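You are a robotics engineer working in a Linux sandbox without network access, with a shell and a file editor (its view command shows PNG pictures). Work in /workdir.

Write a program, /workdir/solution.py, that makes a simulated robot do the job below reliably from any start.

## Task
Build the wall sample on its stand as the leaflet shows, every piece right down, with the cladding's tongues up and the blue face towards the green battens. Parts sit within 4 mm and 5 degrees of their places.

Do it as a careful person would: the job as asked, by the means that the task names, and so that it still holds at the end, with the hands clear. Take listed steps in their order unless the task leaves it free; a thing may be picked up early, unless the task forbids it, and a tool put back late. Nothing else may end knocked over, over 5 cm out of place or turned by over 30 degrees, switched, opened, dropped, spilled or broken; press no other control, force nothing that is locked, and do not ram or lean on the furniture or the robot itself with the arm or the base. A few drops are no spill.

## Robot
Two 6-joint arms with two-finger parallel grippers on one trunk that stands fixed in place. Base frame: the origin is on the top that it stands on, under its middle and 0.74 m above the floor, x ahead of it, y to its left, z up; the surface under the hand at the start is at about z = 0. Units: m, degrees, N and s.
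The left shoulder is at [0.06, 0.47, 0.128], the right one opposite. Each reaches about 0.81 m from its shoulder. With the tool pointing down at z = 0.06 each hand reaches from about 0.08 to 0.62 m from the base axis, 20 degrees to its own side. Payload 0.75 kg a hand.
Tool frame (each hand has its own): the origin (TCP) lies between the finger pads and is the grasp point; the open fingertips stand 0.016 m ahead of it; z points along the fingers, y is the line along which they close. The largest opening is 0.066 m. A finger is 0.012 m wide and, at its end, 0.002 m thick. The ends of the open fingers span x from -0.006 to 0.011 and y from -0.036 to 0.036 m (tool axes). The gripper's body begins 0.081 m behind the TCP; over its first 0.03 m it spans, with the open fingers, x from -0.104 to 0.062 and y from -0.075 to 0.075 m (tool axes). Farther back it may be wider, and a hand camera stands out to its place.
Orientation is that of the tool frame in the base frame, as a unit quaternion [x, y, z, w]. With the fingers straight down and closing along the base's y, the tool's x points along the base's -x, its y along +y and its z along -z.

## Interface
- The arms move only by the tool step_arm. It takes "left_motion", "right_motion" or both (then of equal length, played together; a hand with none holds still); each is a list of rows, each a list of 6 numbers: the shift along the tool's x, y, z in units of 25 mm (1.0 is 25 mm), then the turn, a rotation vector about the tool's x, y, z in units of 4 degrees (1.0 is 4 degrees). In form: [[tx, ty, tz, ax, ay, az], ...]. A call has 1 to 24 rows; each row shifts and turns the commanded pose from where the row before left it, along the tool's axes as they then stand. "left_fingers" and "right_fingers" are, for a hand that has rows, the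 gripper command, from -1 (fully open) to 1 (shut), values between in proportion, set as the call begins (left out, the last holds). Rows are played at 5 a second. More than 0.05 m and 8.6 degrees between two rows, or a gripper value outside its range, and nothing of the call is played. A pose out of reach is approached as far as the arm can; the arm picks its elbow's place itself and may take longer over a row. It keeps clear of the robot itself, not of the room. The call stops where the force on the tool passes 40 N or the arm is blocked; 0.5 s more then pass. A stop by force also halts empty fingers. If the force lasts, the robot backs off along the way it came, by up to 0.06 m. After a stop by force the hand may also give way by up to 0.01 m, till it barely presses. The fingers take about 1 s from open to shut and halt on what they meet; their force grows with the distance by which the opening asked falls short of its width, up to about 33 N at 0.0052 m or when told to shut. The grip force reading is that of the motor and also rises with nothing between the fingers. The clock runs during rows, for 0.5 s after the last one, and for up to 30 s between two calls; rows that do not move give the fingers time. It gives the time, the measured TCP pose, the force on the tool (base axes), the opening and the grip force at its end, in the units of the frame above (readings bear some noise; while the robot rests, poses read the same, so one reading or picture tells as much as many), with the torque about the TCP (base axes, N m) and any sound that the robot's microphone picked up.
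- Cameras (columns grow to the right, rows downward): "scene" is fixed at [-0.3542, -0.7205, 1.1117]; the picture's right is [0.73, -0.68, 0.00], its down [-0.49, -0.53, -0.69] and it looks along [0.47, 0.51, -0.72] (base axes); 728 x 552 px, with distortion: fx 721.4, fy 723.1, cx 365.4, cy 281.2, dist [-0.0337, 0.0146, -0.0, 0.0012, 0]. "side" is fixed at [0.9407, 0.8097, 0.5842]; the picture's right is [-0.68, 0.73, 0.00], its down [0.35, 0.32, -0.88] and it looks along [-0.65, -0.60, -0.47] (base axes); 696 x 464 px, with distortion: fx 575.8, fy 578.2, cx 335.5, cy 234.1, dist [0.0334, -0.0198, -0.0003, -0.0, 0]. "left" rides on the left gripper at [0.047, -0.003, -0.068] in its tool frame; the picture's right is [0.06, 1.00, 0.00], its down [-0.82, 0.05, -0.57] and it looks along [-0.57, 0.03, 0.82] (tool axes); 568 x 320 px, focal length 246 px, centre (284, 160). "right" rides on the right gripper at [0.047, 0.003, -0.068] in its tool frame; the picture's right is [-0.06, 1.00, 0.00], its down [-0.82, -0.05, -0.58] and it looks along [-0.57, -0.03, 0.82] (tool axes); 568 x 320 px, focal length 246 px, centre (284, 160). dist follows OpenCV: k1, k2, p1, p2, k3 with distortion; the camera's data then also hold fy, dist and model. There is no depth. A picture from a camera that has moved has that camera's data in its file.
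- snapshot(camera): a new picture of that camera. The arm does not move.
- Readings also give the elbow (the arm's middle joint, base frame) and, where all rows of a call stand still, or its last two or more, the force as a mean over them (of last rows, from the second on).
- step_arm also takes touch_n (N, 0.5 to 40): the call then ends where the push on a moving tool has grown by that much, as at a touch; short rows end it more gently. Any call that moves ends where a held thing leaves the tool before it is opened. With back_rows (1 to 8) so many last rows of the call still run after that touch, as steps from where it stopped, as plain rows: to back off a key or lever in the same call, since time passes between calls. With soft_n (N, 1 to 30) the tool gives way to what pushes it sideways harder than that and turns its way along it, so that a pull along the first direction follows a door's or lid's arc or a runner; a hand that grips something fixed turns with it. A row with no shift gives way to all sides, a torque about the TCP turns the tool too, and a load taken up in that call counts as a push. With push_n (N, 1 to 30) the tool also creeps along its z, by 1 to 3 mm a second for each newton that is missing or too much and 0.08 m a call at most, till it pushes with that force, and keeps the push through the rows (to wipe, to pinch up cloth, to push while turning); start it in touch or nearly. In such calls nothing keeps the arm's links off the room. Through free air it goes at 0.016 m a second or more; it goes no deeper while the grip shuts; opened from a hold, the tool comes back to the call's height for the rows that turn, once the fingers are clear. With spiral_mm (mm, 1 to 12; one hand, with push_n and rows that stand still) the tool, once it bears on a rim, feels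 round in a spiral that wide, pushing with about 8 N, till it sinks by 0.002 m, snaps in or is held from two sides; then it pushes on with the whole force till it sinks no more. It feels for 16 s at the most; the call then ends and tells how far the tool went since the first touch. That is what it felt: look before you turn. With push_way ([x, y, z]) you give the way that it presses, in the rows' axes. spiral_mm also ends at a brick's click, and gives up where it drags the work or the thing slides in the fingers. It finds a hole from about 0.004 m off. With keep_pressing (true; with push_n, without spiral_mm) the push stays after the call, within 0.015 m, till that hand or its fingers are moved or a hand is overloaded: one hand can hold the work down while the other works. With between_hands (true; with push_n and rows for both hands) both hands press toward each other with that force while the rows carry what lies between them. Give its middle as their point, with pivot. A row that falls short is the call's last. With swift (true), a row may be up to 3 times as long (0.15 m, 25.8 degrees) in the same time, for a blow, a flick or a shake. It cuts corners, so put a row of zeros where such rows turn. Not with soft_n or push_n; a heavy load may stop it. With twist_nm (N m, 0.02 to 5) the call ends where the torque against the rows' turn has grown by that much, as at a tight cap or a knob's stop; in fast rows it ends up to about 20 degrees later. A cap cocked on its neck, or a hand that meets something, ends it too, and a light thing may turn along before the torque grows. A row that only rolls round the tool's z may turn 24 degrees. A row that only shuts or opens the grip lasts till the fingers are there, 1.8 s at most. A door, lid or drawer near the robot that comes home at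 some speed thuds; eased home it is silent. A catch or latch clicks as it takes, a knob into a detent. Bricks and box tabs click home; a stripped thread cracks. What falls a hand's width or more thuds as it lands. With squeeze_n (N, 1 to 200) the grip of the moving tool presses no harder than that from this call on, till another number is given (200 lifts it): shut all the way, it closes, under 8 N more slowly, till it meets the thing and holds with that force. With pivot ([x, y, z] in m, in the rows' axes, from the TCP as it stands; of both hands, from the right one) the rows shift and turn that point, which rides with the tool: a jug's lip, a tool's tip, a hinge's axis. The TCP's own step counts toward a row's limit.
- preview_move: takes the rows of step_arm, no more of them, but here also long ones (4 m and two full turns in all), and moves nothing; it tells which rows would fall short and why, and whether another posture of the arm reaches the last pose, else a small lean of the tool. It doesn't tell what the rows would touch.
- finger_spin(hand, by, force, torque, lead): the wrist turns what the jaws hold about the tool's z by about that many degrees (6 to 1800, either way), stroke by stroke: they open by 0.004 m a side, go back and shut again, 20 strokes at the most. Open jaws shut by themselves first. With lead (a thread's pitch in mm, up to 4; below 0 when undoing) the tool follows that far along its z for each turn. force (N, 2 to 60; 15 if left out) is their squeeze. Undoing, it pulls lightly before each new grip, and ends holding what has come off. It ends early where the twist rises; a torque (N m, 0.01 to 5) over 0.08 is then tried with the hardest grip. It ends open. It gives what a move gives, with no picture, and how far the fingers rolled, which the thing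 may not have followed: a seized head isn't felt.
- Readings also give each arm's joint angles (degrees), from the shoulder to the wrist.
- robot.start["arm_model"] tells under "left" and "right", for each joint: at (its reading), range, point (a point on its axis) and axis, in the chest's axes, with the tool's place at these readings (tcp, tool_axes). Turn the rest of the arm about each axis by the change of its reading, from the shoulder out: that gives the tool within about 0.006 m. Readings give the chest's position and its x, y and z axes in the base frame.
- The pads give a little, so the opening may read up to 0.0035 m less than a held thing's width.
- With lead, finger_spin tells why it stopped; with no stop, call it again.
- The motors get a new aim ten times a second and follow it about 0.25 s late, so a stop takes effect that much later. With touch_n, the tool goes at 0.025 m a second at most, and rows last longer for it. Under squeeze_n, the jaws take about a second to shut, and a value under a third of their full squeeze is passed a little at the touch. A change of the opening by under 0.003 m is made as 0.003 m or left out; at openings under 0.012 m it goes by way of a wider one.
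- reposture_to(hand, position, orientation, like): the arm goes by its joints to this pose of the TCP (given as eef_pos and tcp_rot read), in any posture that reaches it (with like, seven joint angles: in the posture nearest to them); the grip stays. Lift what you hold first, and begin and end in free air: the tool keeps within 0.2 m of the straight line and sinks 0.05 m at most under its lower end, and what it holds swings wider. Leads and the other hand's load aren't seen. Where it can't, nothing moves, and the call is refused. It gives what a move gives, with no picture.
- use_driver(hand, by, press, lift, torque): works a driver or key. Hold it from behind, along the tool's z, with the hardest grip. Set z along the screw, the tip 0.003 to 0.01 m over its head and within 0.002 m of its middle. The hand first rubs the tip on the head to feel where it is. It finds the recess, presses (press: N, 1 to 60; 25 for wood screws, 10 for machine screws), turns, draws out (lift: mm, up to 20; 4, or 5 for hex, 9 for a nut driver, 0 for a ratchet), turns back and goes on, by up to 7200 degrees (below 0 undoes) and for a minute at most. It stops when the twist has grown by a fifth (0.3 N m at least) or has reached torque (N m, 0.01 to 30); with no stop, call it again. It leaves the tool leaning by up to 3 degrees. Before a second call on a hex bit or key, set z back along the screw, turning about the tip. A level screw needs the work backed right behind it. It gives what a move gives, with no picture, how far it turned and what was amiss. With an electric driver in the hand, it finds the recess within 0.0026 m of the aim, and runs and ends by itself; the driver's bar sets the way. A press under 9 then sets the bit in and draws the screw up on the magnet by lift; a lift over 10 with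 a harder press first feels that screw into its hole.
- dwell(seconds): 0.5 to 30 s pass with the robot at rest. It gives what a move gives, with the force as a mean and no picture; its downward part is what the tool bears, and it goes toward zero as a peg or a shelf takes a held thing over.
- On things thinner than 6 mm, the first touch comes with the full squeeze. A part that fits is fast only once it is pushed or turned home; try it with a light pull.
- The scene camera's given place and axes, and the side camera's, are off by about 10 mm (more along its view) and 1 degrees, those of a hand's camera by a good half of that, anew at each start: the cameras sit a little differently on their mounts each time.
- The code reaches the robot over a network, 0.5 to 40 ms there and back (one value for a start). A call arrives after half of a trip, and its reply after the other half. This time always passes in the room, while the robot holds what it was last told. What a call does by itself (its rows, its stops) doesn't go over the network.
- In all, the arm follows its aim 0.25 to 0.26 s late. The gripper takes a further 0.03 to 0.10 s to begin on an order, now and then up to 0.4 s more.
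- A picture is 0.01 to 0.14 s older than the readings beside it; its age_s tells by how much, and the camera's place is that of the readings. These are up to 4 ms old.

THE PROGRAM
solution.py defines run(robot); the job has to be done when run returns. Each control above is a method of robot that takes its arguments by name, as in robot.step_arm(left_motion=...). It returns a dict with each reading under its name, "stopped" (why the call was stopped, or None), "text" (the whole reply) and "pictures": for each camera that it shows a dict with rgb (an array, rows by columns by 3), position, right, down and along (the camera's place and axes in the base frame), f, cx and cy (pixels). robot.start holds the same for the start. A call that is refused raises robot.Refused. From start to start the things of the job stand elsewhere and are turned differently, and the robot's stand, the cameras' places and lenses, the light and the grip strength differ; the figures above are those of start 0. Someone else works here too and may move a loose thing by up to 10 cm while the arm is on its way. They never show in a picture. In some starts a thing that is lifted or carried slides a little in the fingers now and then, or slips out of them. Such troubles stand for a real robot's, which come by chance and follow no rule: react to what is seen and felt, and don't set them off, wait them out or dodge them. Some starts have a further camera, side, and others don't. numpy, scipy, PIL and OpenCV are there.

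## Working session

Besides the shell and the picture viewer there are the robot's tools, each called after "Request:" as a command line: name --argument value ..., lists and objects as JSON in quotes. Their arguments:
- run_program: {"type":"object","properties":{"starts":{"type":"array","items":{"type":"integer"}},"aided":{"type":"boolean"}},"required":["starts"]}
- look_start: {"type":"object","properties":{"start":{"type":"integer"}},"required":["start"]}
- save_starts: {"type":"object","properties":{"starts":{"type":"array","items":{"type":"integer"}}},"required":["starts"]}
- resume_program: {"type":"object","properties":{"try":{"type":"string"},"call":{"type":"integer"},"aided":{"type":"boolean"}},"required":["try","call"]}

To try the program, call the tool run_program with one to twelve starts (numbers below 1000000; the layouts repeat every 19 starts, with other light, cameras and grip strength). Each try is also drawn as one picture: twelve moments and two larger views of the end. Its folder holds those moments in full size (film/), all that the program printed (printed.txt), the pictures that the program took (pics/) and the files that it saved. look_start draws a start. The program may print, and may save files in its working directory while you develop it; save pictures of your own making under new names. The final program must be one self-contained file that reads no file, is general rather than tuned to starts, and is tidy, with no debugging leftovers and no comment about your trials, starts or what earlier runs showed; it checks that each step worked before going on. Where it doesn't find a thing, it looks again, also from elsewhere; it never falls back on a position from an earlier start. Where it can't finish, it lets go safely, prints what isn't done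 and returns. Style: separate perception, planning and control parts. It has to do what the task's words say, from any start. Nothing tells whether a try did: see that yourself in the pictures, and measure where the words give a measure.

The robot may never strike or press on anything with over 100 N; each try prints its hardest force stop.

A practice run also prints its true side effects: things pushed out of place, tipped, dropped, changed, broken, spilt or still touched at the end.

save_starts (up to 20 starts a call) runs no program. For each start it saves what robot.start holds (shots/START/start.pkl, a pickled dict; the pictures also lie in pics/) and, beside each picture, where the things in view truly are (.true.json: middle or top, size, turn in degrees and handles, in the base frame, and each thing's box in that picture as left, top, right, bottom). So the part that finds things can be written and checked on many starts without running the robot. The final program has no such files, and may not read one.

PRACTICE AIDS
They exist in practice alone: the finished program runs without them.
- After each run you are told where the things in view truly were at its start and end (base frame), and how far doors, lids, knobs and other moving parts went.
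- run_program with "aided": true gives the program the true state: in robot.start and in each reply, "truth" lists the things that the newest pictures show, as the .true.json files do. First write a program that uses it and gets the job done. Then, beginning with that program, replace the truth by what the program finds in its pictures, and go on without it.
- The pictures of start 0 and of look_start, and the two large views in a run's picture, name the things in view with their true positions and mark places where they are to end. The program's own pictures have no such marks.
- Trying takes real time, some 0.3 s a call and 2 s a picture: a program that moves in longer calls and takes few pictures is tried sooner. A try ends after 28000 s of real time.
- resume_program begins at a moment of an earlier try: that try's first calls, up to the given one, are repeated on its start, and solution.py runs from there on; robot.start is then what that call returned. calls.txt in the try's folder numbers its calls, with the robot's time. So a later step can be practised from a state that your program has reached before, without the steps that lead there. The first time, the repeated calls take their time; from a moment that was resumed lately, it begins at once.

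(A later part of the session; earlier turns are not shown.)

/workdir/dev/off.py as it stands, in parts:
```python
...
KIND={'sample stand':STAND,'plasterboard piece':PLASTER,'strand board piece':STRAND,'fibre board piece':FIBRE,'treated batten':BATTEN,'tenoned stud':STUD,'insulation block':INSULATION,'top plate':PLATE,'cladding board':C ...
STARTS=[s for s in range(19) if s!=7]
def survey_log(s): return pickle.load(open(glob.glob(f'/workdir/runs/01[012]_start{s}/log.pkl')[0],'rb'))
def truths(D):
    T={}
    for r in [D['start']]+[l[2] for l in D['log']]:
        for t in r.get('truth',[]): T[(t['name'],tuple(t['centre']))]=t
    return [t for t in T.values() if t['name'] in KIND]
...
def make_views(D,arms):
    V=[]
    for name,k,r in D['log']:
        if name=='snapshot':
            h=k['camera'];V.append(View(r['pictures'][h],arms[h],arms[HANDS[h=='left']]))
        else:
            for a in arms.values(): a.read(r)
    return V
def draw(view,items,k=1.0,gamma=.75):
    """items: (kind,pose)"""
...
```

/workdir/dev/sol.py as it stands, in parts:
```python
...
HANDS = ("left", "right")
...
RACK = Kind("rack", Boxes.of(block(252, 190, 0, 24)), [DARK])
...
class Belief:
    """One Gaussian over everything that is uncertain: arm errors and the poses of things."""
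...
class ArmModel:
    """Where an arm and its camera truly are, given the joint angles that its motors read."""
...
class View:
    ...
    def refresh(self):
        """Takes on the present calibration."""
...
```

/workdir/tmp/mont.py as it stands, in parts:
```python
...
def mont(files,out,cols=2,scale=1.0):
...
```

```bash
cd /workdir && cat src/55_route.py src/60_control.py dev/x_survey.py dev/rec.py dev/off.py build.py tmp/cal_truth.py tmp/coltrain.py
```

```text
# ---- Routes --------------------------------------------------------------------------

HAND_POINTS = np.array([[0, 0, 0.016], [-0.1, 0, -0.1], [0, 0.075, -0.08], [0, -0.075, -0.08]])


def clearance(arm, q, carried, obstacles):
    """Least distance of the arm in postures q (n, 6), with the boxes that its tool carries, from anything."""
    frames = arm.frames(q)
    placed = carried.at(frames[-1])
    least = np.minimum.reduce([placed.bottom(), placed.gap(Boxes.join([obstacles, arm.foot()])),
                               arm.links(q).gap(obstacles)])
    outer = carried[carried.poses[:, 2, 3] > -0.15]
    folded = np.minimum(outer.at(inverse(frames[1]) @ frames[-1]).gap(UPPER_ARM, 0.03) - 0.012,
                        outer.at(inverse(frames[3]) @ frames[-1]).gap(LOWER_ARM, 0.03) - 0.004)
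    return np.where(folded < 0, np.minimum(least, folded), least)


def travel(arm, a, b):
    """How far the hand's farthest-moving point goes between postures."""
    return norm(transform(arm.pose(a), HAND_POINTS) - transform(arm.pose(b), HAND_POINTS)).max(-1)


def route(arm, start, goal, carried, obstacles, rng, floor=0.0):
    """Postures that lead from start to goal in straight joint moves, as high and wide of things as can be.

    The clearance that is asked for tapers to what the two ends themselves have.
    """
    ends = np.array([start, goal])
    end_gap = clearance(arm, ends, carried, obstacles)
    end_height = carried.at(arm.pose(ends)).bottom()
    count = 90
    vias = start + np.clip(rng.uniform(-0.4, 1.4, (count, 1)), 0, 1) * (goal - start)
    change = rng.normal([0, -18, 0, 0, 0, 0], [9, 16, 14, 8, 6, 8], (count, 6)) * DEG * rng.uniform(0.15, 1.3, (count, 1))
    change[:, 4] -= change[:, 1] + change[:, 2]
    vias = np.clip(vias + change, *arm.range)

    for margin, height, taper in ((0.04, 0.2, 0.25), (0.03, 0, 0.2), (0.018, 0, 0.1), (0.01, 0, 0.03)):
        def free(q):
            away = travel(arm, q[:, None], ends)
            high = carried.at(arm.pose(q)).bottom() >= np.minimum(max(height, floor), (end_height + 2 * taper * away).min(1)) - 0.004
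            return high & (clearance(arm, q, carried, obstacles) >= np.minimum(margin, (end_gap + taper * away).min(1)) - 0.002)

        def open_between(a, b):
            steps = int(norm((b - a) * [0.6, 0.6, 0.45, 0.3, 0.3, 0.12]) / margin * 1.5) + 4
            return free(np.linspace(a, b, steps)).all()

        if open_between(start, goal):
            return ends[1:]
        path = search_graph(np.r_[ends, vias[free(vias)]], open_between)
        if path is not None:
            return path
    return None


def search_graph(nodes, open_between):
    """Shortest way from node 0 to node 1; edges are tested only when a way would use them."""
    cost = norm((nodes[:, None] - nodes) * [1, 1, 0.8, 0.5, 0.5, 0.3]) + 0.1
    tested = set()
    for _ in range(120):
        before = dijkstra(cost, indices=0, return_predecessors=True)[1]
        if before[1] < 0:
            break
        way = [1]
        while way[0] != 0:
            way.insert(0, before[way[0]])
        for a, b in zip(way, way[1:]):
            if (a, b) not in tested and not open_between(nodes[a], nodes[b]):
                cost[a, b] = cost[b, a] = 0
                break
            tested.add((a, b))
        else:
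            return nodes[way[1:]]
    return None


# ======================================================================================
# Control
# ======================================================================================

class Stopped(Exception):
    """A move did not run to its end."""


class Drive:
    """Moves one arm so that its joints read what is asked, in spite of their friction.

    Each joint trails its command by a play that opposes its last motion, and the command itself
    carries a bias. Both are learnt from where the joints come to rest.
    """

    PLAY = np.array([0.18, 0.5, 0.42, 0.22, 0.18, 0.15]) * DEG
    ROW_UNITS = np.r_[[0.025] * 3, [4 * DEG] * 3]

    def __init__(self, robot, arm):
        self.robot, self.arm = robot, arm
        self.aim = read_pose(robot.start, arm.hand)
        self.play, self.lag = self.PLAY.copy(), np.zeros(6)
        self.doubt = np.tile(np.diag([0.5 * DEG, 0.1 * DEG]) ** 2, (6, 1, 1))

    def step(self, rows, **options):
        hand = self.arm.hand
        reply = self.robot.step_arm(**{f"{hand}_motion": rows}, **options)
        self.arm.read(reply)
        if reply["stopped"] or "out of reach" in reply["text"]:
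            self.aim, self.lag = read_pose(reply, hand), np.zeros(6)
            self.doubt[:, 0, 0] += DEG ** 2
            raise Stopped(f"the {hand} arm stopped: {reply['stopped'] or 'out of reach'}")

    def follow(self, path, pace=0.03, touching=False):
        """Goes through the postures of path, easing in and out; pace is the hand's way in one row."""
        start = self.arm.q
        path = np.array([start, *path])
        legs = np.maximum(travel(self.arm, path[:-1], path[1:]), np.abs(np.diff(path, axis=0)).max(1) * 0.3)
        along = np.r_[0, np.cumsum(legs + 1e-6)]
        speeds = np.ones(int(along[-1] / pace) + 3)
        speeds[[0, -1]], speeds[-2] = 0.4, 0.7
        postures = np.stack([np.interp(np.cumsum(speeds) / speeds.sum() * along[-1], along, joint) for joint in path.T], 1)
        rows = []
        for before, posture in zip([start, *postures], postures):
            self.lag = np.clip(self.lag + (posture - before) / (0.06 * DEG), -1, 1)
            command = posture + self.play * self.lag
            rows += self.rows_to(link_frames(self.arm.shoulder, command)[-1])
        rows.append([0.0] * 6)
        for first in range(0, len(rows), 24):
            self.step(rows[first:first + 24])
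        if not touching:
            self.learn(command, start, along[-1])

    def rows_to(self, aim):
        motion = vector_of(inverse(self.aim) @ aim)
        count = int(max(norm(motion[:3]) / 0.048, norm(motion[3:]) / (8.3 * DEG))) + 1
        part = pose_of(np.r_[0, 0, 0, motion[3:] / count])[:3, :3]
        self.aim = aim
        return [(np.r_[motion[:3] @ np.linalg.matrix_power(part, i), motion[3:]] / count / self.ROW_UNITS).tolist()
                for i in range(count)]

    def learn(self, command, start, distance):
        trail = command - self.arm.q
        sliding = (self.arm.q - start) * self.lag > 0.15 * DEG
        self.lag = np.where(sliding, self.lag, np.clip(trail / self.play, -1, 1))
        self.doubt[:, 0, 0] += (0.03 * DEG) ** 2 + (1.5 * DEG * min(distance, 0.4)) ** 2
        slope = np.c_[np.ones(6), self.lag]
        gain = (self.doubt @ slope[..., None])[..., 0]
        gain /= ((gain * slope).sum(1) + (0.1 * DEG) ** 2)[:, None]
        gain[np.abs(self.lag) < 1] = 0
        bias, more_play = (gain * (trail - self.play * self.lag)[:, None]).T
        self.doubt -= gain[..., None] @ slope[:, None] @ self.doubt
        self.play = np.clip(self.play + more_play, 0.3 * self.PLAY, 2.5 * self.PLAY)
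        self.aim = link_frames(self.arm.shoulder, command - bias)[-1]

    def fingers(self, opening):
        command = float(np.clip(1 - 2 * opening / FULL_OPENING, -1, 1))
        self.step([[0.0] * 6], **{f"{self.arm.hand}_fingers": command})


import sys;sys.path.insert(0,'/workdir/dev')
from rec import Recorder
PARK=np.array([-20,-35,95,0,115,0])*DEG
SURVEY=np.array([[-32, 0, 66, 41, 120, 99], [-35, -39, 96, -22, 105, -98], [-23, 1, 52, -13, 118, -99], [-15, -11, 78, -1, 117, -81], [9, 8, 55, 14, 112, -84],  [45, 19, 41, 14, 119, -83], [58, -25, 94, -16, 108, -48], [68, -38, 88, 24, 105, 65], [71, -21, 72, 26, 105, 90], [66, -18, 88, -18, 111, 90], [70, 2, 59, 3, 98, 99],[51, 20, 44, 39, 96, 93], [52, -10, 77, 3, 118, 88], [28, -3, 73, -14, 117, 82]])*DEG
def run(robot):
    robot=Recorder(robot);np.set_printoptions(suppress=True,precision=2,linewidth=200)
    B=Belief();A={h:ArmModel(robot.start,h,B) for h in HANDS};D={h:Drive(robot,A[h]) for h in HANDS};rng=np.random.default_rng(0)
    def go(h,q):
        o=A[[x for x in HANDS if x!=h][0]]
        path=route(A[h],A[h].q,q,hand_boxes(.066),Boxes.join([MAST,o.boxes(),o.foot()]),rng,0.29)
        try:
            for p in path: D[h].follow([p],0.035)
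        except Stopped as e: print(e,q/DEG,A[h].q/DEG)
    try:
        for h in HANDS:
            D[h].follow([A[h].q+np.array([0,-14,0,0,0,0])*DEG]);go(h,mirrored(h,PARK))
        for h in HANDS:
            E=[]
            for q in SURVEY:
                q=mirrored(h,q);go(h,q);robot.snapshot(camera=h);E.append((A[h].q-q)/DEG)
            go(h,mirrored(h,PARK));print(h,'rms',np.sqrt(np.square(E).mean(0)),'play',D[h].play/DEG)
    finally: robot.save()
import pickle,time
class Recorder:
    def __init__(s,robot): s.robot=robot;s.start=robot.start;s.Refused=robot.Refused;s.log=[];s.t0=time.time()
    def __getattr__(s,name):
        def call(**k):
            r=getattr(s.robot,name)(**k);s.log.append((name,k,r));return r
        return call
    def save(s):
        pickle.dump(dict(start=s.start,log=s.log),open('log.pkl','wb'));print('real',round(time.time()-s.t0),'calls',len(s.log))
"""offline helpers"""
import sys,glob,pickle,time,os;sys.path[:0]=['/workdir/dev','/workdir/tmp']
os.environ.setdefault('OMP_NUM_THREADS','1');os.environ.setdefault('OPENBLAS_NUM_THREADS','1')
os.system('cd /workdir; cat src/*.py > dev/sol.py')
from sol import *
import sol
from mont import mont
np.set_printoptions(suppress=True,precision=2,linewidth=220)
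KIND={'sample stand':STAND,'plasterboard piece':PLASTER,'strand board piece':STRAND,'fibre board piece':FIBRE,'treated batten':BATTEN,'tenoned stud':STUD,'insulation block':INSULATION,'top plate':PLATE,'cladding board':CLADDING,'leaflet':LEAFLET}
STARTS=[s for s in range(19) if s!=7]
def survey_log(s): return pickle.load(open(glob.glob(f'/workdir/runs/01[012]_start{s}/log.pkl')[0],'rb'))
def truths(D):
    T={}
    for r in [D['start']]+[l[2] for l in D['log']]:
        for t in r.get('truth',[]): T[(t['name'],tuple(t['centre']))]=t
    return [t for t in T.values() if t['name'] in KIND]
def true_pose(t):
    k=KIND[t['name']];c=np.array(t['centre']);R=turn(Z,t['yaw']*DEG)
    if t['tilt']==0: return shift([c[0],c[1],t['foot_top_z'][0]])@R
    if k is STRAND: return shift(c)@R@turn(Y,t['tilt']*DEG)@shift(-k.middle)
    return None
def make_views(D,arms):
    V=[]
    for name,k,r in D['log']:
        if name=='snapshot':
            h=k['camera'];V.append(View(r['pictures'][h],arms[h],arms[HANDS[h=='left']]))
        else:
            for a in arms.values(): a.read(r)
    return V
def draw(view,items,k=1.0,gamma=.75):
    """items: (kind,pose)"""
    o=cv2.resize((255*view.image[...,::-1].clip(0,1)**gamma*(.6+.4*view.usable[...,None])).astype(np.uint8),None,fx=k,fy=k,interpolation=cv2.INTER_CUBIC)
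    for i,(kind,pose) in enumerate(items):
        S=edge_samples(view,kind,pose,Boxes.join([MAST]+[a.boxes.at(b) for j,(a,b) in enumerate(items) if j!=i]))
        if not len(S.weight): continue
        m=nearest_peaks(*edge_peaks(view.image,S,4),np.zeros(len(S.weight)),1.)[1]
        for u,h,w in zip(S.pixels,S.along,m):
            cv2.line(o,tuple((((u-h*.6)+.5)*k*16-8).astype(int)),tuple((((u+h*.6)+.5)*k*16-8).astype(int)),(0,255,0) if w>.25 else (0,0,255),1,cv2.LINE_AA,4)
    return o
import glob,sys
extra=[a for a in sys.argv[1:]]
s=''.join(open(f).read() for f in sorted(glob.glob('/workdir/src/*.py')))
open('/workdir/dev/sol.py','w').write(s.rstrip()+'\n')
open('/workdir/solution.py','w').write(s.rstrip()+'\n'+''.join('\n\n'+open(f).read() for f in extra))
import sys;sys.path.insert(0,'/workdir/dev')
from off import *
def cal(s):
    D=survey_log(s);B=Belief();arms={h:ArmModel(D['start'],h,B) for h in HANDS};V=make_views(D,arms);rng=np.random.default_rng(0)
    bodies=[]
    for t in truths(D):
        p=true_pose(t)
        if p is None or t['name']=='leaflet': continue
        bodies.append(Body(KIND[t['name']],B,p,spread([5,5,.3],[.1,.1,1])))
    def occ(b): return Boxes.join([o.boxes() for o in bodies if o is not b])
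    st=[b for b in bodies if b.kind is STAND][0];Q=[]
    for v in sorted(V,key=lambda v:-len(edge_samples(v,STAND,st.pose(),occ(st)).weight)):
        v.arm.moved_to(v.q);v.refresh();A=relative_jacobian(v,st);f=fit_pose([v],STAND,st.pose(),A@B.cov@A.T,occ(st),rng);Q.append((f.count,round(float(f.quality),2)))
        if f.count>60 and f.quality>.42: absorb(B,v,st,f)
    R={}
    for v in V:
        v.arm.moved_to(v.q);v.refresh()
        for b in bodies:
            A=relative_jacobian(v,b);f=fit_pose([v],b.kind,b.pose(),A@B.cov@A.T,occ(b),rng)
            if f.count>20: R.setdefault(b.kind.name,[]).append(f.quality)
            if f.count>20 and f.quality>.4: absorb(B,v,b,f)
    for v in V: v.refresh()
    return D,B,arms,V,bodies,Q,R
if __name__=='__main__':
  for s in map(int,sys.argv[1:]):
    t=time.time();D,B,arms,V,bodies,Q,R=cal(s);print(s,round(time.time()-t,1),Q[:14]);print({k:np.percentile(v,[10,50]).round(2).tolist() for k,v in R.items()})
    for a in arms.values(): print(B.mean[a.offset]/DEG,B.mean[a.base]/MM,B.mean[a.mount]/spread(1,1),np.sqrt(np.diag(B.cov))[a.mount]/spread(1,1))
    print(np.array([B.mean[b.slot][[0,1,5]]/[MM,MM,DEG] for b in bodies]).T)
  mont([draw(v,[(b.kind,b.pose()) for b in bodies]) for v in [V[i] for i in(4,5,7,11,19,20,22,25,26)]],'tmp/a.png',3)
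import sys;sys.path.insert(0,'/workdir/dev')
from off import *
from cal_truth import cal
from multiprocessing import Pool
def faces(kind,rng,n=250):
    out=[];lab=[]
    for i,(P,H) in enumerate(zip(kind.boxes.poses,kind.boxes.halves)):
        ar=np.array([H[1]*H[2],H[0]*H[2],H[0]*H[1]]);m=int(ar.sum()/1e-4*6)+5;m=min(m,n)
        p=rng.uniform(-1,1,(m,3))*np.maximum(H-.003,0);ax=rng.choice(3,m,p=ar/ar.sum());p[np.arange(m),ax]=(H[ax]+.0005)*rng.choice([-1,1],m);out.append(transform(P,p));lab+=[i]*m
    return np.concatenate(out),np.array(lab)
def work(s):
    D,B,arms,V,bodies,Q,R=cal(s);rng=np.random.default_rng(0);items=[(b.kind,b.pose()) for b in bodies]
    f=[p for k,p in items if k is FIBRE][0];items.append((RACK,shift([0,0,-f[2,3]])@f@shift([-.094,0,0])))
    for t in truths(D):
        if t['name']=='leaflet': items.append((LEAFLET,true_pose(t)))
    occ=Boxes.join([k.boxes.at(p) for k,p in items]);out=[]
    for vi,v in enumerate(V):
        def get(P,name,o=occ):
            px,seen=v.locate(P,o);px=px[seen].round().astype(int)
            for c in cv2.blur(v.image,(3,3))[px[:,1],px[:,0]]: out.append((s,v.arm.hand,vi,name,*c))
        get(np.c_[rng.uniform(0,.52,300),rng.uniform(-.62,.62,300),np.zeros(300)],'table',occ.grown(.003).at(raised(.0031)))
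        for k,p in items:
            P,l=faces(k,rng)
            for i in set(l): get(transform(p,P[l==i]),k.name+str(i))
    pickle.dump(([(k.name,p) for k,p in items],B.mean,B.cov),open(f'/workdir/tmp/cal{s}.pkl','wb'))
    return s,Q[:12],out
if __name__=='__main__':
    res=Pool(2).map(work,STARTS,1);A=[]
    for s,Q,o in res: print(s,min(q for n,q in Q if n>60),end='; ');A+=o
    pickle.dump((np.array([a[0]*2+(a[1]=='left') for a in A]),np.array([a[2] for a in A]),np.array([a[3] for a in A]),np.array([a[4:] for a in A],np.float32)),open('tmp/col.pkl','wb'))
```

View /workdir/start0/pics/000_scene.png

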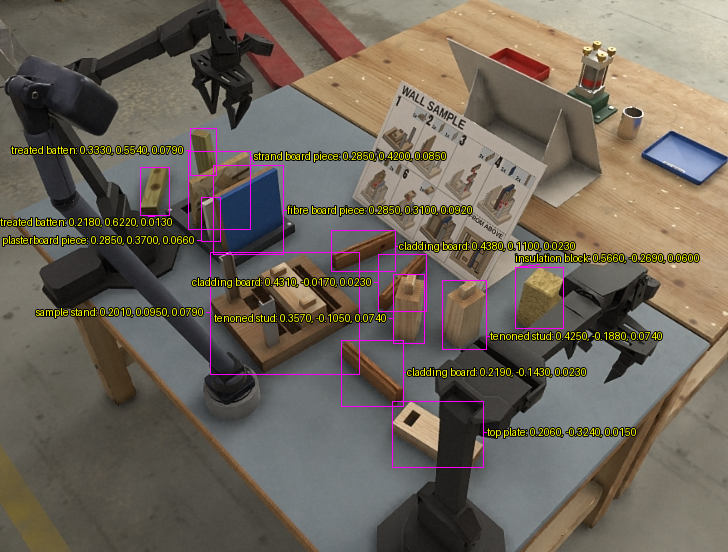

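```bash
cd /workdir && cat tmp/mont.py; cat > tmp/v1.py <<'E'
import sys;sys.path.insert(0,'/workdir/dev')
from off import *
def load(s):
    D=survey_log(s);B=Belief();arms={h:ArmModel(D['start'],h,B) for h in HANDS};V=make_views(D,arms)
    items,mean,cov=pickle.load(open(f'/workdir/tmp/cal{s}.pkl','rb'));B.mean[:]=mean[:len(B.mean)]
    for a in arms.values(): B.mean[a.drift]=0
    for v in V: v.refresh()
    K={k.name:k for k in (*KIND.values(),RACK)}
    return D,B,arms,V,[(K[n],p) for n,p in items]
if __name__=='__main__':
    D,B,arms,V,items=load(int(sys.argv[1]))
    mont([draw(v,items) for v in V[int(sys.argv[2]):int(sys.argv[3])]],'tmp/a.png',3)
    for v in V: print(v.camera[:3,3],v.camera[:3,2])
    for t in truths(D): print(t)
E
python3 tmp/v1.py 0 0 15
```

```text
import sys,cv2,numpy as np
def mont(files,out,cols=2,scale=1.0):
    ims=[cv2.imread(f) if isinstance(f,str) else f for f in files]
    h=max(i.shape[0] for i in ims);w=max(i.shape[1] for i in ims)
    rows=(len(ims)+cols-1)//cols
    M=np.zeros((rows*h,cols*w,3),np.uint8)
    for k,i in enumerate(ims):
        M[k//cols*h:k//cols*h+i.shape[0],k%cols*w:k%cols*w+i.shape[1]]=i
    if scale!=1: M=cv2.resize(M,None,fx=scale,fy=scale,interpolation=cv2.INTER_CUBIC if scale>1 else cv2.INTER_AREA)
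    cv2.imwrite(out,M)
if __name__=='__main__':
    mont(sys.argv[4:],sys.argv[1],int(sys.argv[2]),float(sys.argv[3]))
[0.38 0.55 0.47] [-0.14 -0.06 -0.99]
[0.12 0.61 0.46] [ 0.38 -0.05 -0.92]
[0.33 0.65 0.49] [ 0.25 -0.34 -0.91]
[0.3  0.58 0.42] [ 0.18 -0.53 -0.83]
[0.43 0.42 0.42] [-0.05 -0.74 -0.66]
[0.36 0.19 0.41] [-0.51 -0.52 -0.68]
[0.2  0.35 0.41] [ 0.12 -0.47 -0.88]
[0.03 0.34 0.49] [ 0.37 -0.52 -0.77]
[0.05 0.24 0.52] [ 0.3  -0.3  -0.91]
[0.16 0.25 0.4 ] [ 0.65  0.45 -0.61]
[0.15 0.09 0.45] [ 0.55  0.04 -0.83]
[0.26 0.05 0.45] [ 0.13 -0.25 -0.96]
[0.19 0.23 0.43] [ 0.36  0.41 -0.84]
[0.33 0.32 0.4 ] [ 0.23  0.71 -0.67]
[ 0.38 -0.54  0.48] [-0.1   0.07 -0.99]
[ 0.12 -0.62  0.48] [ 0.37  0.03 -0.93]
[ 0.33 -0.66  0.5 ] [ 0.24  0.34 -0.91]
[ 0.3  -0.59  0.43] [ 0.18  0.53 -0.83]
[ 0.44 -0.43  0.43] [-0.06  0.73 -0.68]
[ 0.37 -0.19  0.41] [-0.52  0.51 -0.69]
[ 0.21 -0.36  0.43] [ 0.11  0.47 -0.87]
[ 0.01 -0.35  0.5 ] [ 0.36  0.55 -0.76]
[ 0.04 -0.24  0.54] [ 0.29  0.35 -0.89]
[ 0.14 -0.24  0.41] [ 0.66 -0.41 -0.63]
[ 0.13 -0.09  0.47] [ 0.56  0.01 -0.83]
[ 0.25 -0.05  0.46] [ 0.14  0.29 -0.95]
[ 0.18 -0.23  0.43] [ 0.39 -0.36 -0.85]
[ 0.31 -0.3   0.41] [ 0.26 -0.68 -0.68]
{'name': 'sample stand', 'centre': [0.201, 0.095, 0.079], 'size': [0.23, 0.2, 0.158], 'yaw': 174.0, 'tilt': 0, 'foot_top_z': [0.0, 0.158]}
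{'name': 'plasterboard piece', 'centre': [0.285, 0.37, 0.066], 'size': [0.012, 0.152, 0.12], 'yaw': -90.0, 'tilt': 0, 'foot_top_z': [0.006, 0.126]}
{'name': 'strand board piece', 'centre': [0.285, 0.42, 0.085], 'size': [0.015, 0.152, 0.157], 'yaw': -90.0, 'tilt': 8, 'foot_top_z': [0.006, 0.163]}
{'name': 'fibre board piece', 'centre': [0.285, 0.31, 0.092], 'size': [0.022, 0.152, 0.172], 'yaw': -90.0, 'tilt': 0, 'foot_top_z': [0.006, 0.178]}
{'name': 'treated batten', 'centre': [0.218, 0.622, 0.013], 'size': [0.025, 0.038, 0.158], 'yaw': -132.0, 'tilt': 90, 'foot_top_z': [0.0, 0.025]}
{'name': 'tenoned stud', 'centre': [0.357, -0.105, 0.074], 'size': [0.058, 0.045, 0.148], 'yaw': 32.0, 'tilt': 0, 'foot_top_z': [0.0, 0.148]}
{'name': 'treated batten', 'centre': [0.333, 0.554, 0.079], 'size': [0.025, 0.038, 0.158], 'yaw': 23.0, 'tilt': 0, 'foot_top_z': [0.0, 0.158]}
{'name': 'tenoned stud', 'centre': [0.425, -0.188, 0.074], 'size': [0.058, 0.045, 0.148], 'yaw': -4.0, 'tilt': 0, 'foot_top_z': [0.0, 0.148]}
{'name': 'insulation block', 'centre': [0.566, -0.269, 0.06], 'size': [0.058, 0.061, 0.119], 'yaw': 7.0, 'tilt': 0, 'foot_top_z': [0.0, 0.119]}
{'name': 'top plate', 'centre': [0.206, -0.324, 0.015], 'size': [0.058, 0.152, 0.03], 'yaw': -170.0, 'tilt': 0, 'foot_top_z': [0.0, 0.03]}
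{'name': 'cladding board', 'centre': [0.219, -0.143, 0.023], 'size': [0.019, 0.152, 0.046], 'yaw': -2.0, 'tilt': 0, 'foot_top_z': [0.0, 0.046]}
{'name': 'cladding board', 'centre': [0.438, 0.11, 0.023], 'size': [0.019, 0.152, 0.046], 'yaw': 78.0, 'tilt': 0, 'foot_top_z': [0.0, 0.046]}
{'name': 'cladding board', 'centre': [0.431, -0.017, 0.023], 'size': [0.019, 0.152, 0.046], 'yaw': -79.0, 'tilt': 0, 'foot_top_z': [0.0, 0.046]}
{'name': 'leaflet', 'centre': [0.643, 0.063, 0.133], 'size': [0.42, 0.193, 0.265], 'yaw': -93.0, 'tilt': 0, 'foot_top_z': [0.0, 0.265]}
```

View /workdir/tmp/a.png

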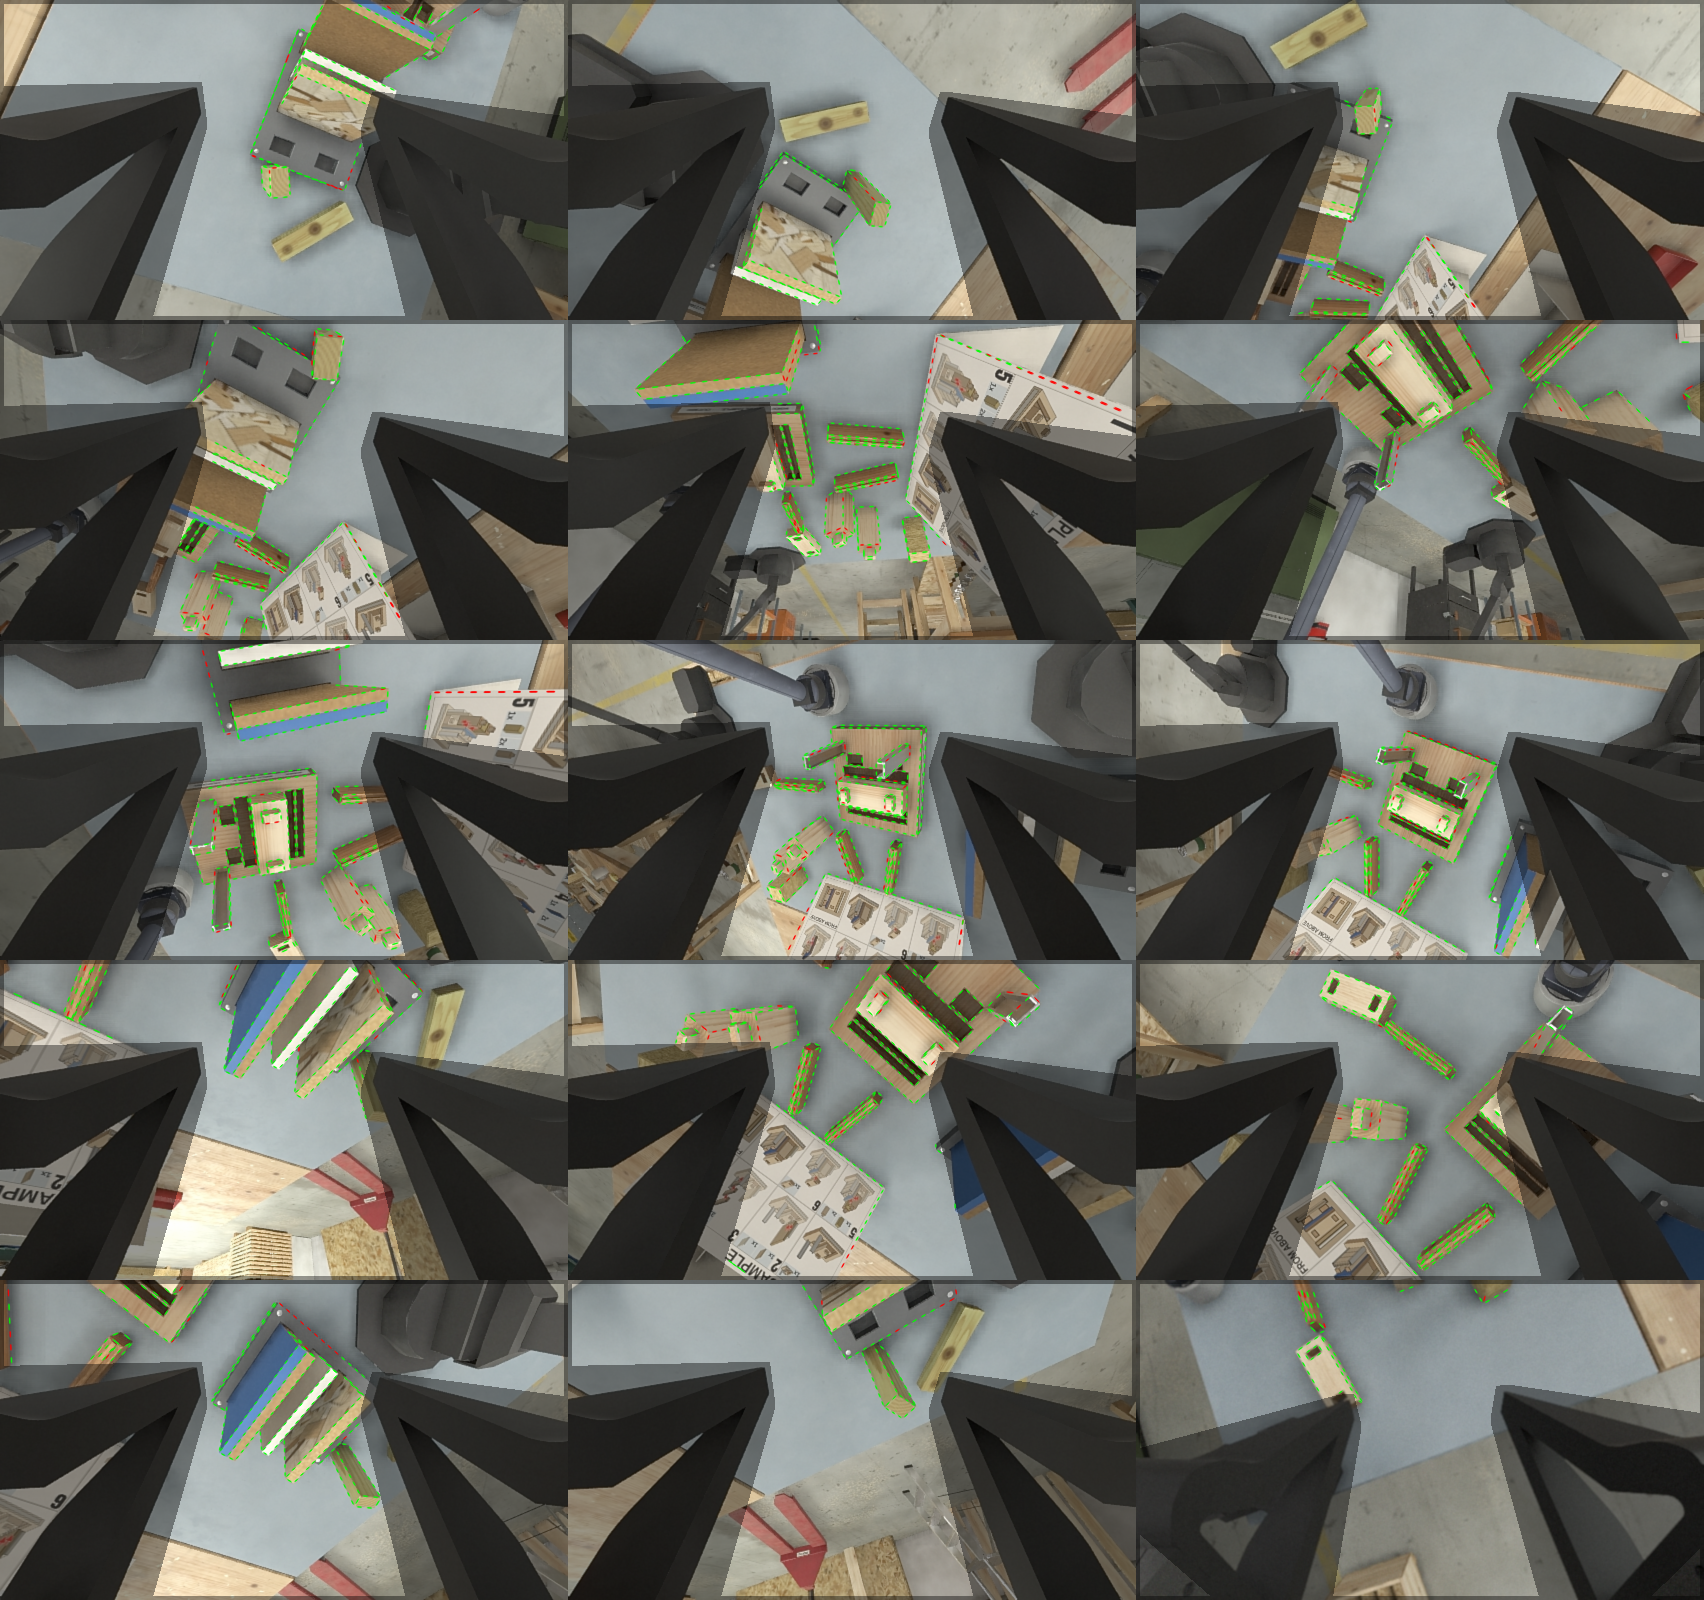

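```bash
cd /workdir && cat > tmp/colstat.py <<'E'
import sys;sys.path.insert(0,'/workdir/dev')
from off import *
cam,vi,name,c=pickle.load(open('tmp/col.pkl','rb'))
L=np.log(c+.02);F=np.c_[L[:,0]-L[:,2],L[:,1]-(L[:,0]+L[:,2])/2,L.mean(1)]
for k in set(cam): F[cam==k]-=np.median(F[(cam==k)&(name=='table')],0)
for n in sorted(set(name)):
    f=F[name==n];p=np.percentile(f,[8,50,92],axis=0);print(f'{n:20}',len(f),p[:,0],p[:,1].round(3),p[:,2])
for s in STARTS:
    for t in truths(survey_log(s)):
        if t['tilt'] not in (0,8) or t['name']=='leaflet': print(s,t['name'],t['centre'],t['yaw'],t['tilt'],t['foot_top_z'])
E
python3 tmp/colstat.py
```

```text
batten0              20129 [0.21 0.54 0.67] [0.05 0.14 0.18] [-0.96 -0.51 -0.09]
cladding board0      35686 [0.35 0.79 0.94] [-0.04 -0.01  0.02] [-1.07 -0.64 -0.2 ]
cladding board1      11960 [0.51 0.82 0.96] [-0.03  0.01  0.03] [-0.56 -0.22  0.03]
fibre board0         9842 [0.39 0.81 0.88] [-0.    0.06  0.09] [-1.31 -0.75 -0.09]
fibre board1         12069 [-0.91 -0.84 -0.13] [-0.06 -0.01  0.01] [-0.97 -0.66 -0.19]
insulation block0    21530 [0.33 0.66 0.74] [0.05 0.13 0.15] [-0.65 -0.29  0.2 ]
leaflet0             13038 [0.17 0.22 0.46] [-0.01 -0.    0.02] [-0.42  0.04  0.28]
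plasterboard0        8525 [0.15 0.26 0.44] [-0.01  0.01  0.04] [-0.75 -0.35  0.46]
rack0                9531 [-0.01  0.08  0.2 ] [-0.03 -0.01  0.  ] [-1.3  -0.69 -0.28]
stand0               17806 [0.27 0.58 0.73] [-0.02  0.    0.02] [-1.28 -0.4  -0.08]
stand1               21235 [0.38 0.5  0.62] [0.01 0.02 0.03] [-0.65  0.03  0.37]
stand2               2475 [0.36 0.49 0.69] [0.01 0.03 0.04] [-0.52  0.05  0.4 ]
stand3               2880 [0.36 0.5  0.7 ] [0.01 0.03 0.04] [-0.53 -0.    0.4 ]
stand4               7742 [0.09 0.35 0.58] [-0.03 -0.01  0.01] [-0.98 -0.42 -0.13]
stand5               9541 [0.09 0.36 0.58] [-0.03 -0.01  0.01] [-0.97 -0.45 -0.12]
strand board0        13282 [0.29 0.43 0.65] [0.01 0.04 0.08] [-0.81 -0.3   0.12]
stud0                45857 [0.27 0.44 0.63] [0.   0.02 0.04] [-0.55 -0.19  0.11]
stud1                5715 [0.42 0.54 0.67] [0.01 0.02 0.04] [-0.53 -0.1   0.26]
table                31971 [-0.02  0.    0.03] [-0.01  0.    0.01] [-0.27  0.    0.15]
top plate0           18640 [0.27 0.41 0.58] [0.   0.02 0.04] [-0.7   0.2   0.44]
0 treated batten [0.218, 0.622, 0.013] -132.0 90 [0.0, 0.025]
0 leaflet [0.643, 0.063, 0.133] -93.0 0 [0.0, 0.265]
1 treated batten [0.105, 0.263, 0.019] -5.0 90 [0.0, 0.038]
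1 leaflet [0.641, -0.088, 0.133] -89.0 0 [0.0, 0.265]
2 leaflet [0.64, 0.007, 0.133] -92.0 0 [0.0, 0.265]
3 treated batten [0.338, 0.477, 0.028] 90.0 79 [0.0, 0.055]
3 leaflet [0.618, 0.052, 0.133] -88.0 0 [0.0, 0.265]
4 leaflet [0.662, -0.063, 0.133] -91.0 0 [0.0, 0.265]
5 leaflet [0.612, 0.161, 0.133] -104.0 0 [0.0, 0.265]
6 leaflet [0.647, 0.134, 0.133] -88.0 0 [0.0, 0.265]
8 treated batten [0.236, 0.623, 0.013] 100.0 90 [0.0, 0.025]
8 leaflet [0.619, 0.02, 0.133] -94.0 0 [0.0, 0.265]
9 leaflet [0.662, 0.029, 0.133] -90.0 0 [0.0, 0.265]
10 leaflet [0.655, 0.077, 0.133] -89.0 0 [0.0, 0.265]
11 leaflet [0.644, 0.039, 0.133] -95.0 0 [0.0, 0.265]
12 leaflet [0.648, 0.124, 0.133] -94.0 0 [0.0, 0.265]
13 tenoned stud [0.237, -0.369, 0.029] 80.0 90 [0.0, 0.058]
13 leaflet [0.655, -0.079, 0.133] -90.0 0 [0.0, 0.265]
14 leaflet [0.641, 0.089, 0.133] -88.0 0 [0.0, 0.265]
15 leaflet [0.623, 0.246, 0.133] -78.0 0 [0.0, 0.265]
16 leaflet [0.651, -0.159, 0.133] -91.0 0 [0.0, 0.265]
17 leaflet [0.648, 0.089, 0.133] -86.0 0 [0.0, 0.265]
18 leaflet [0.659, -0.027, 0.133] -91.0 0 [0.0, 0.265]
```

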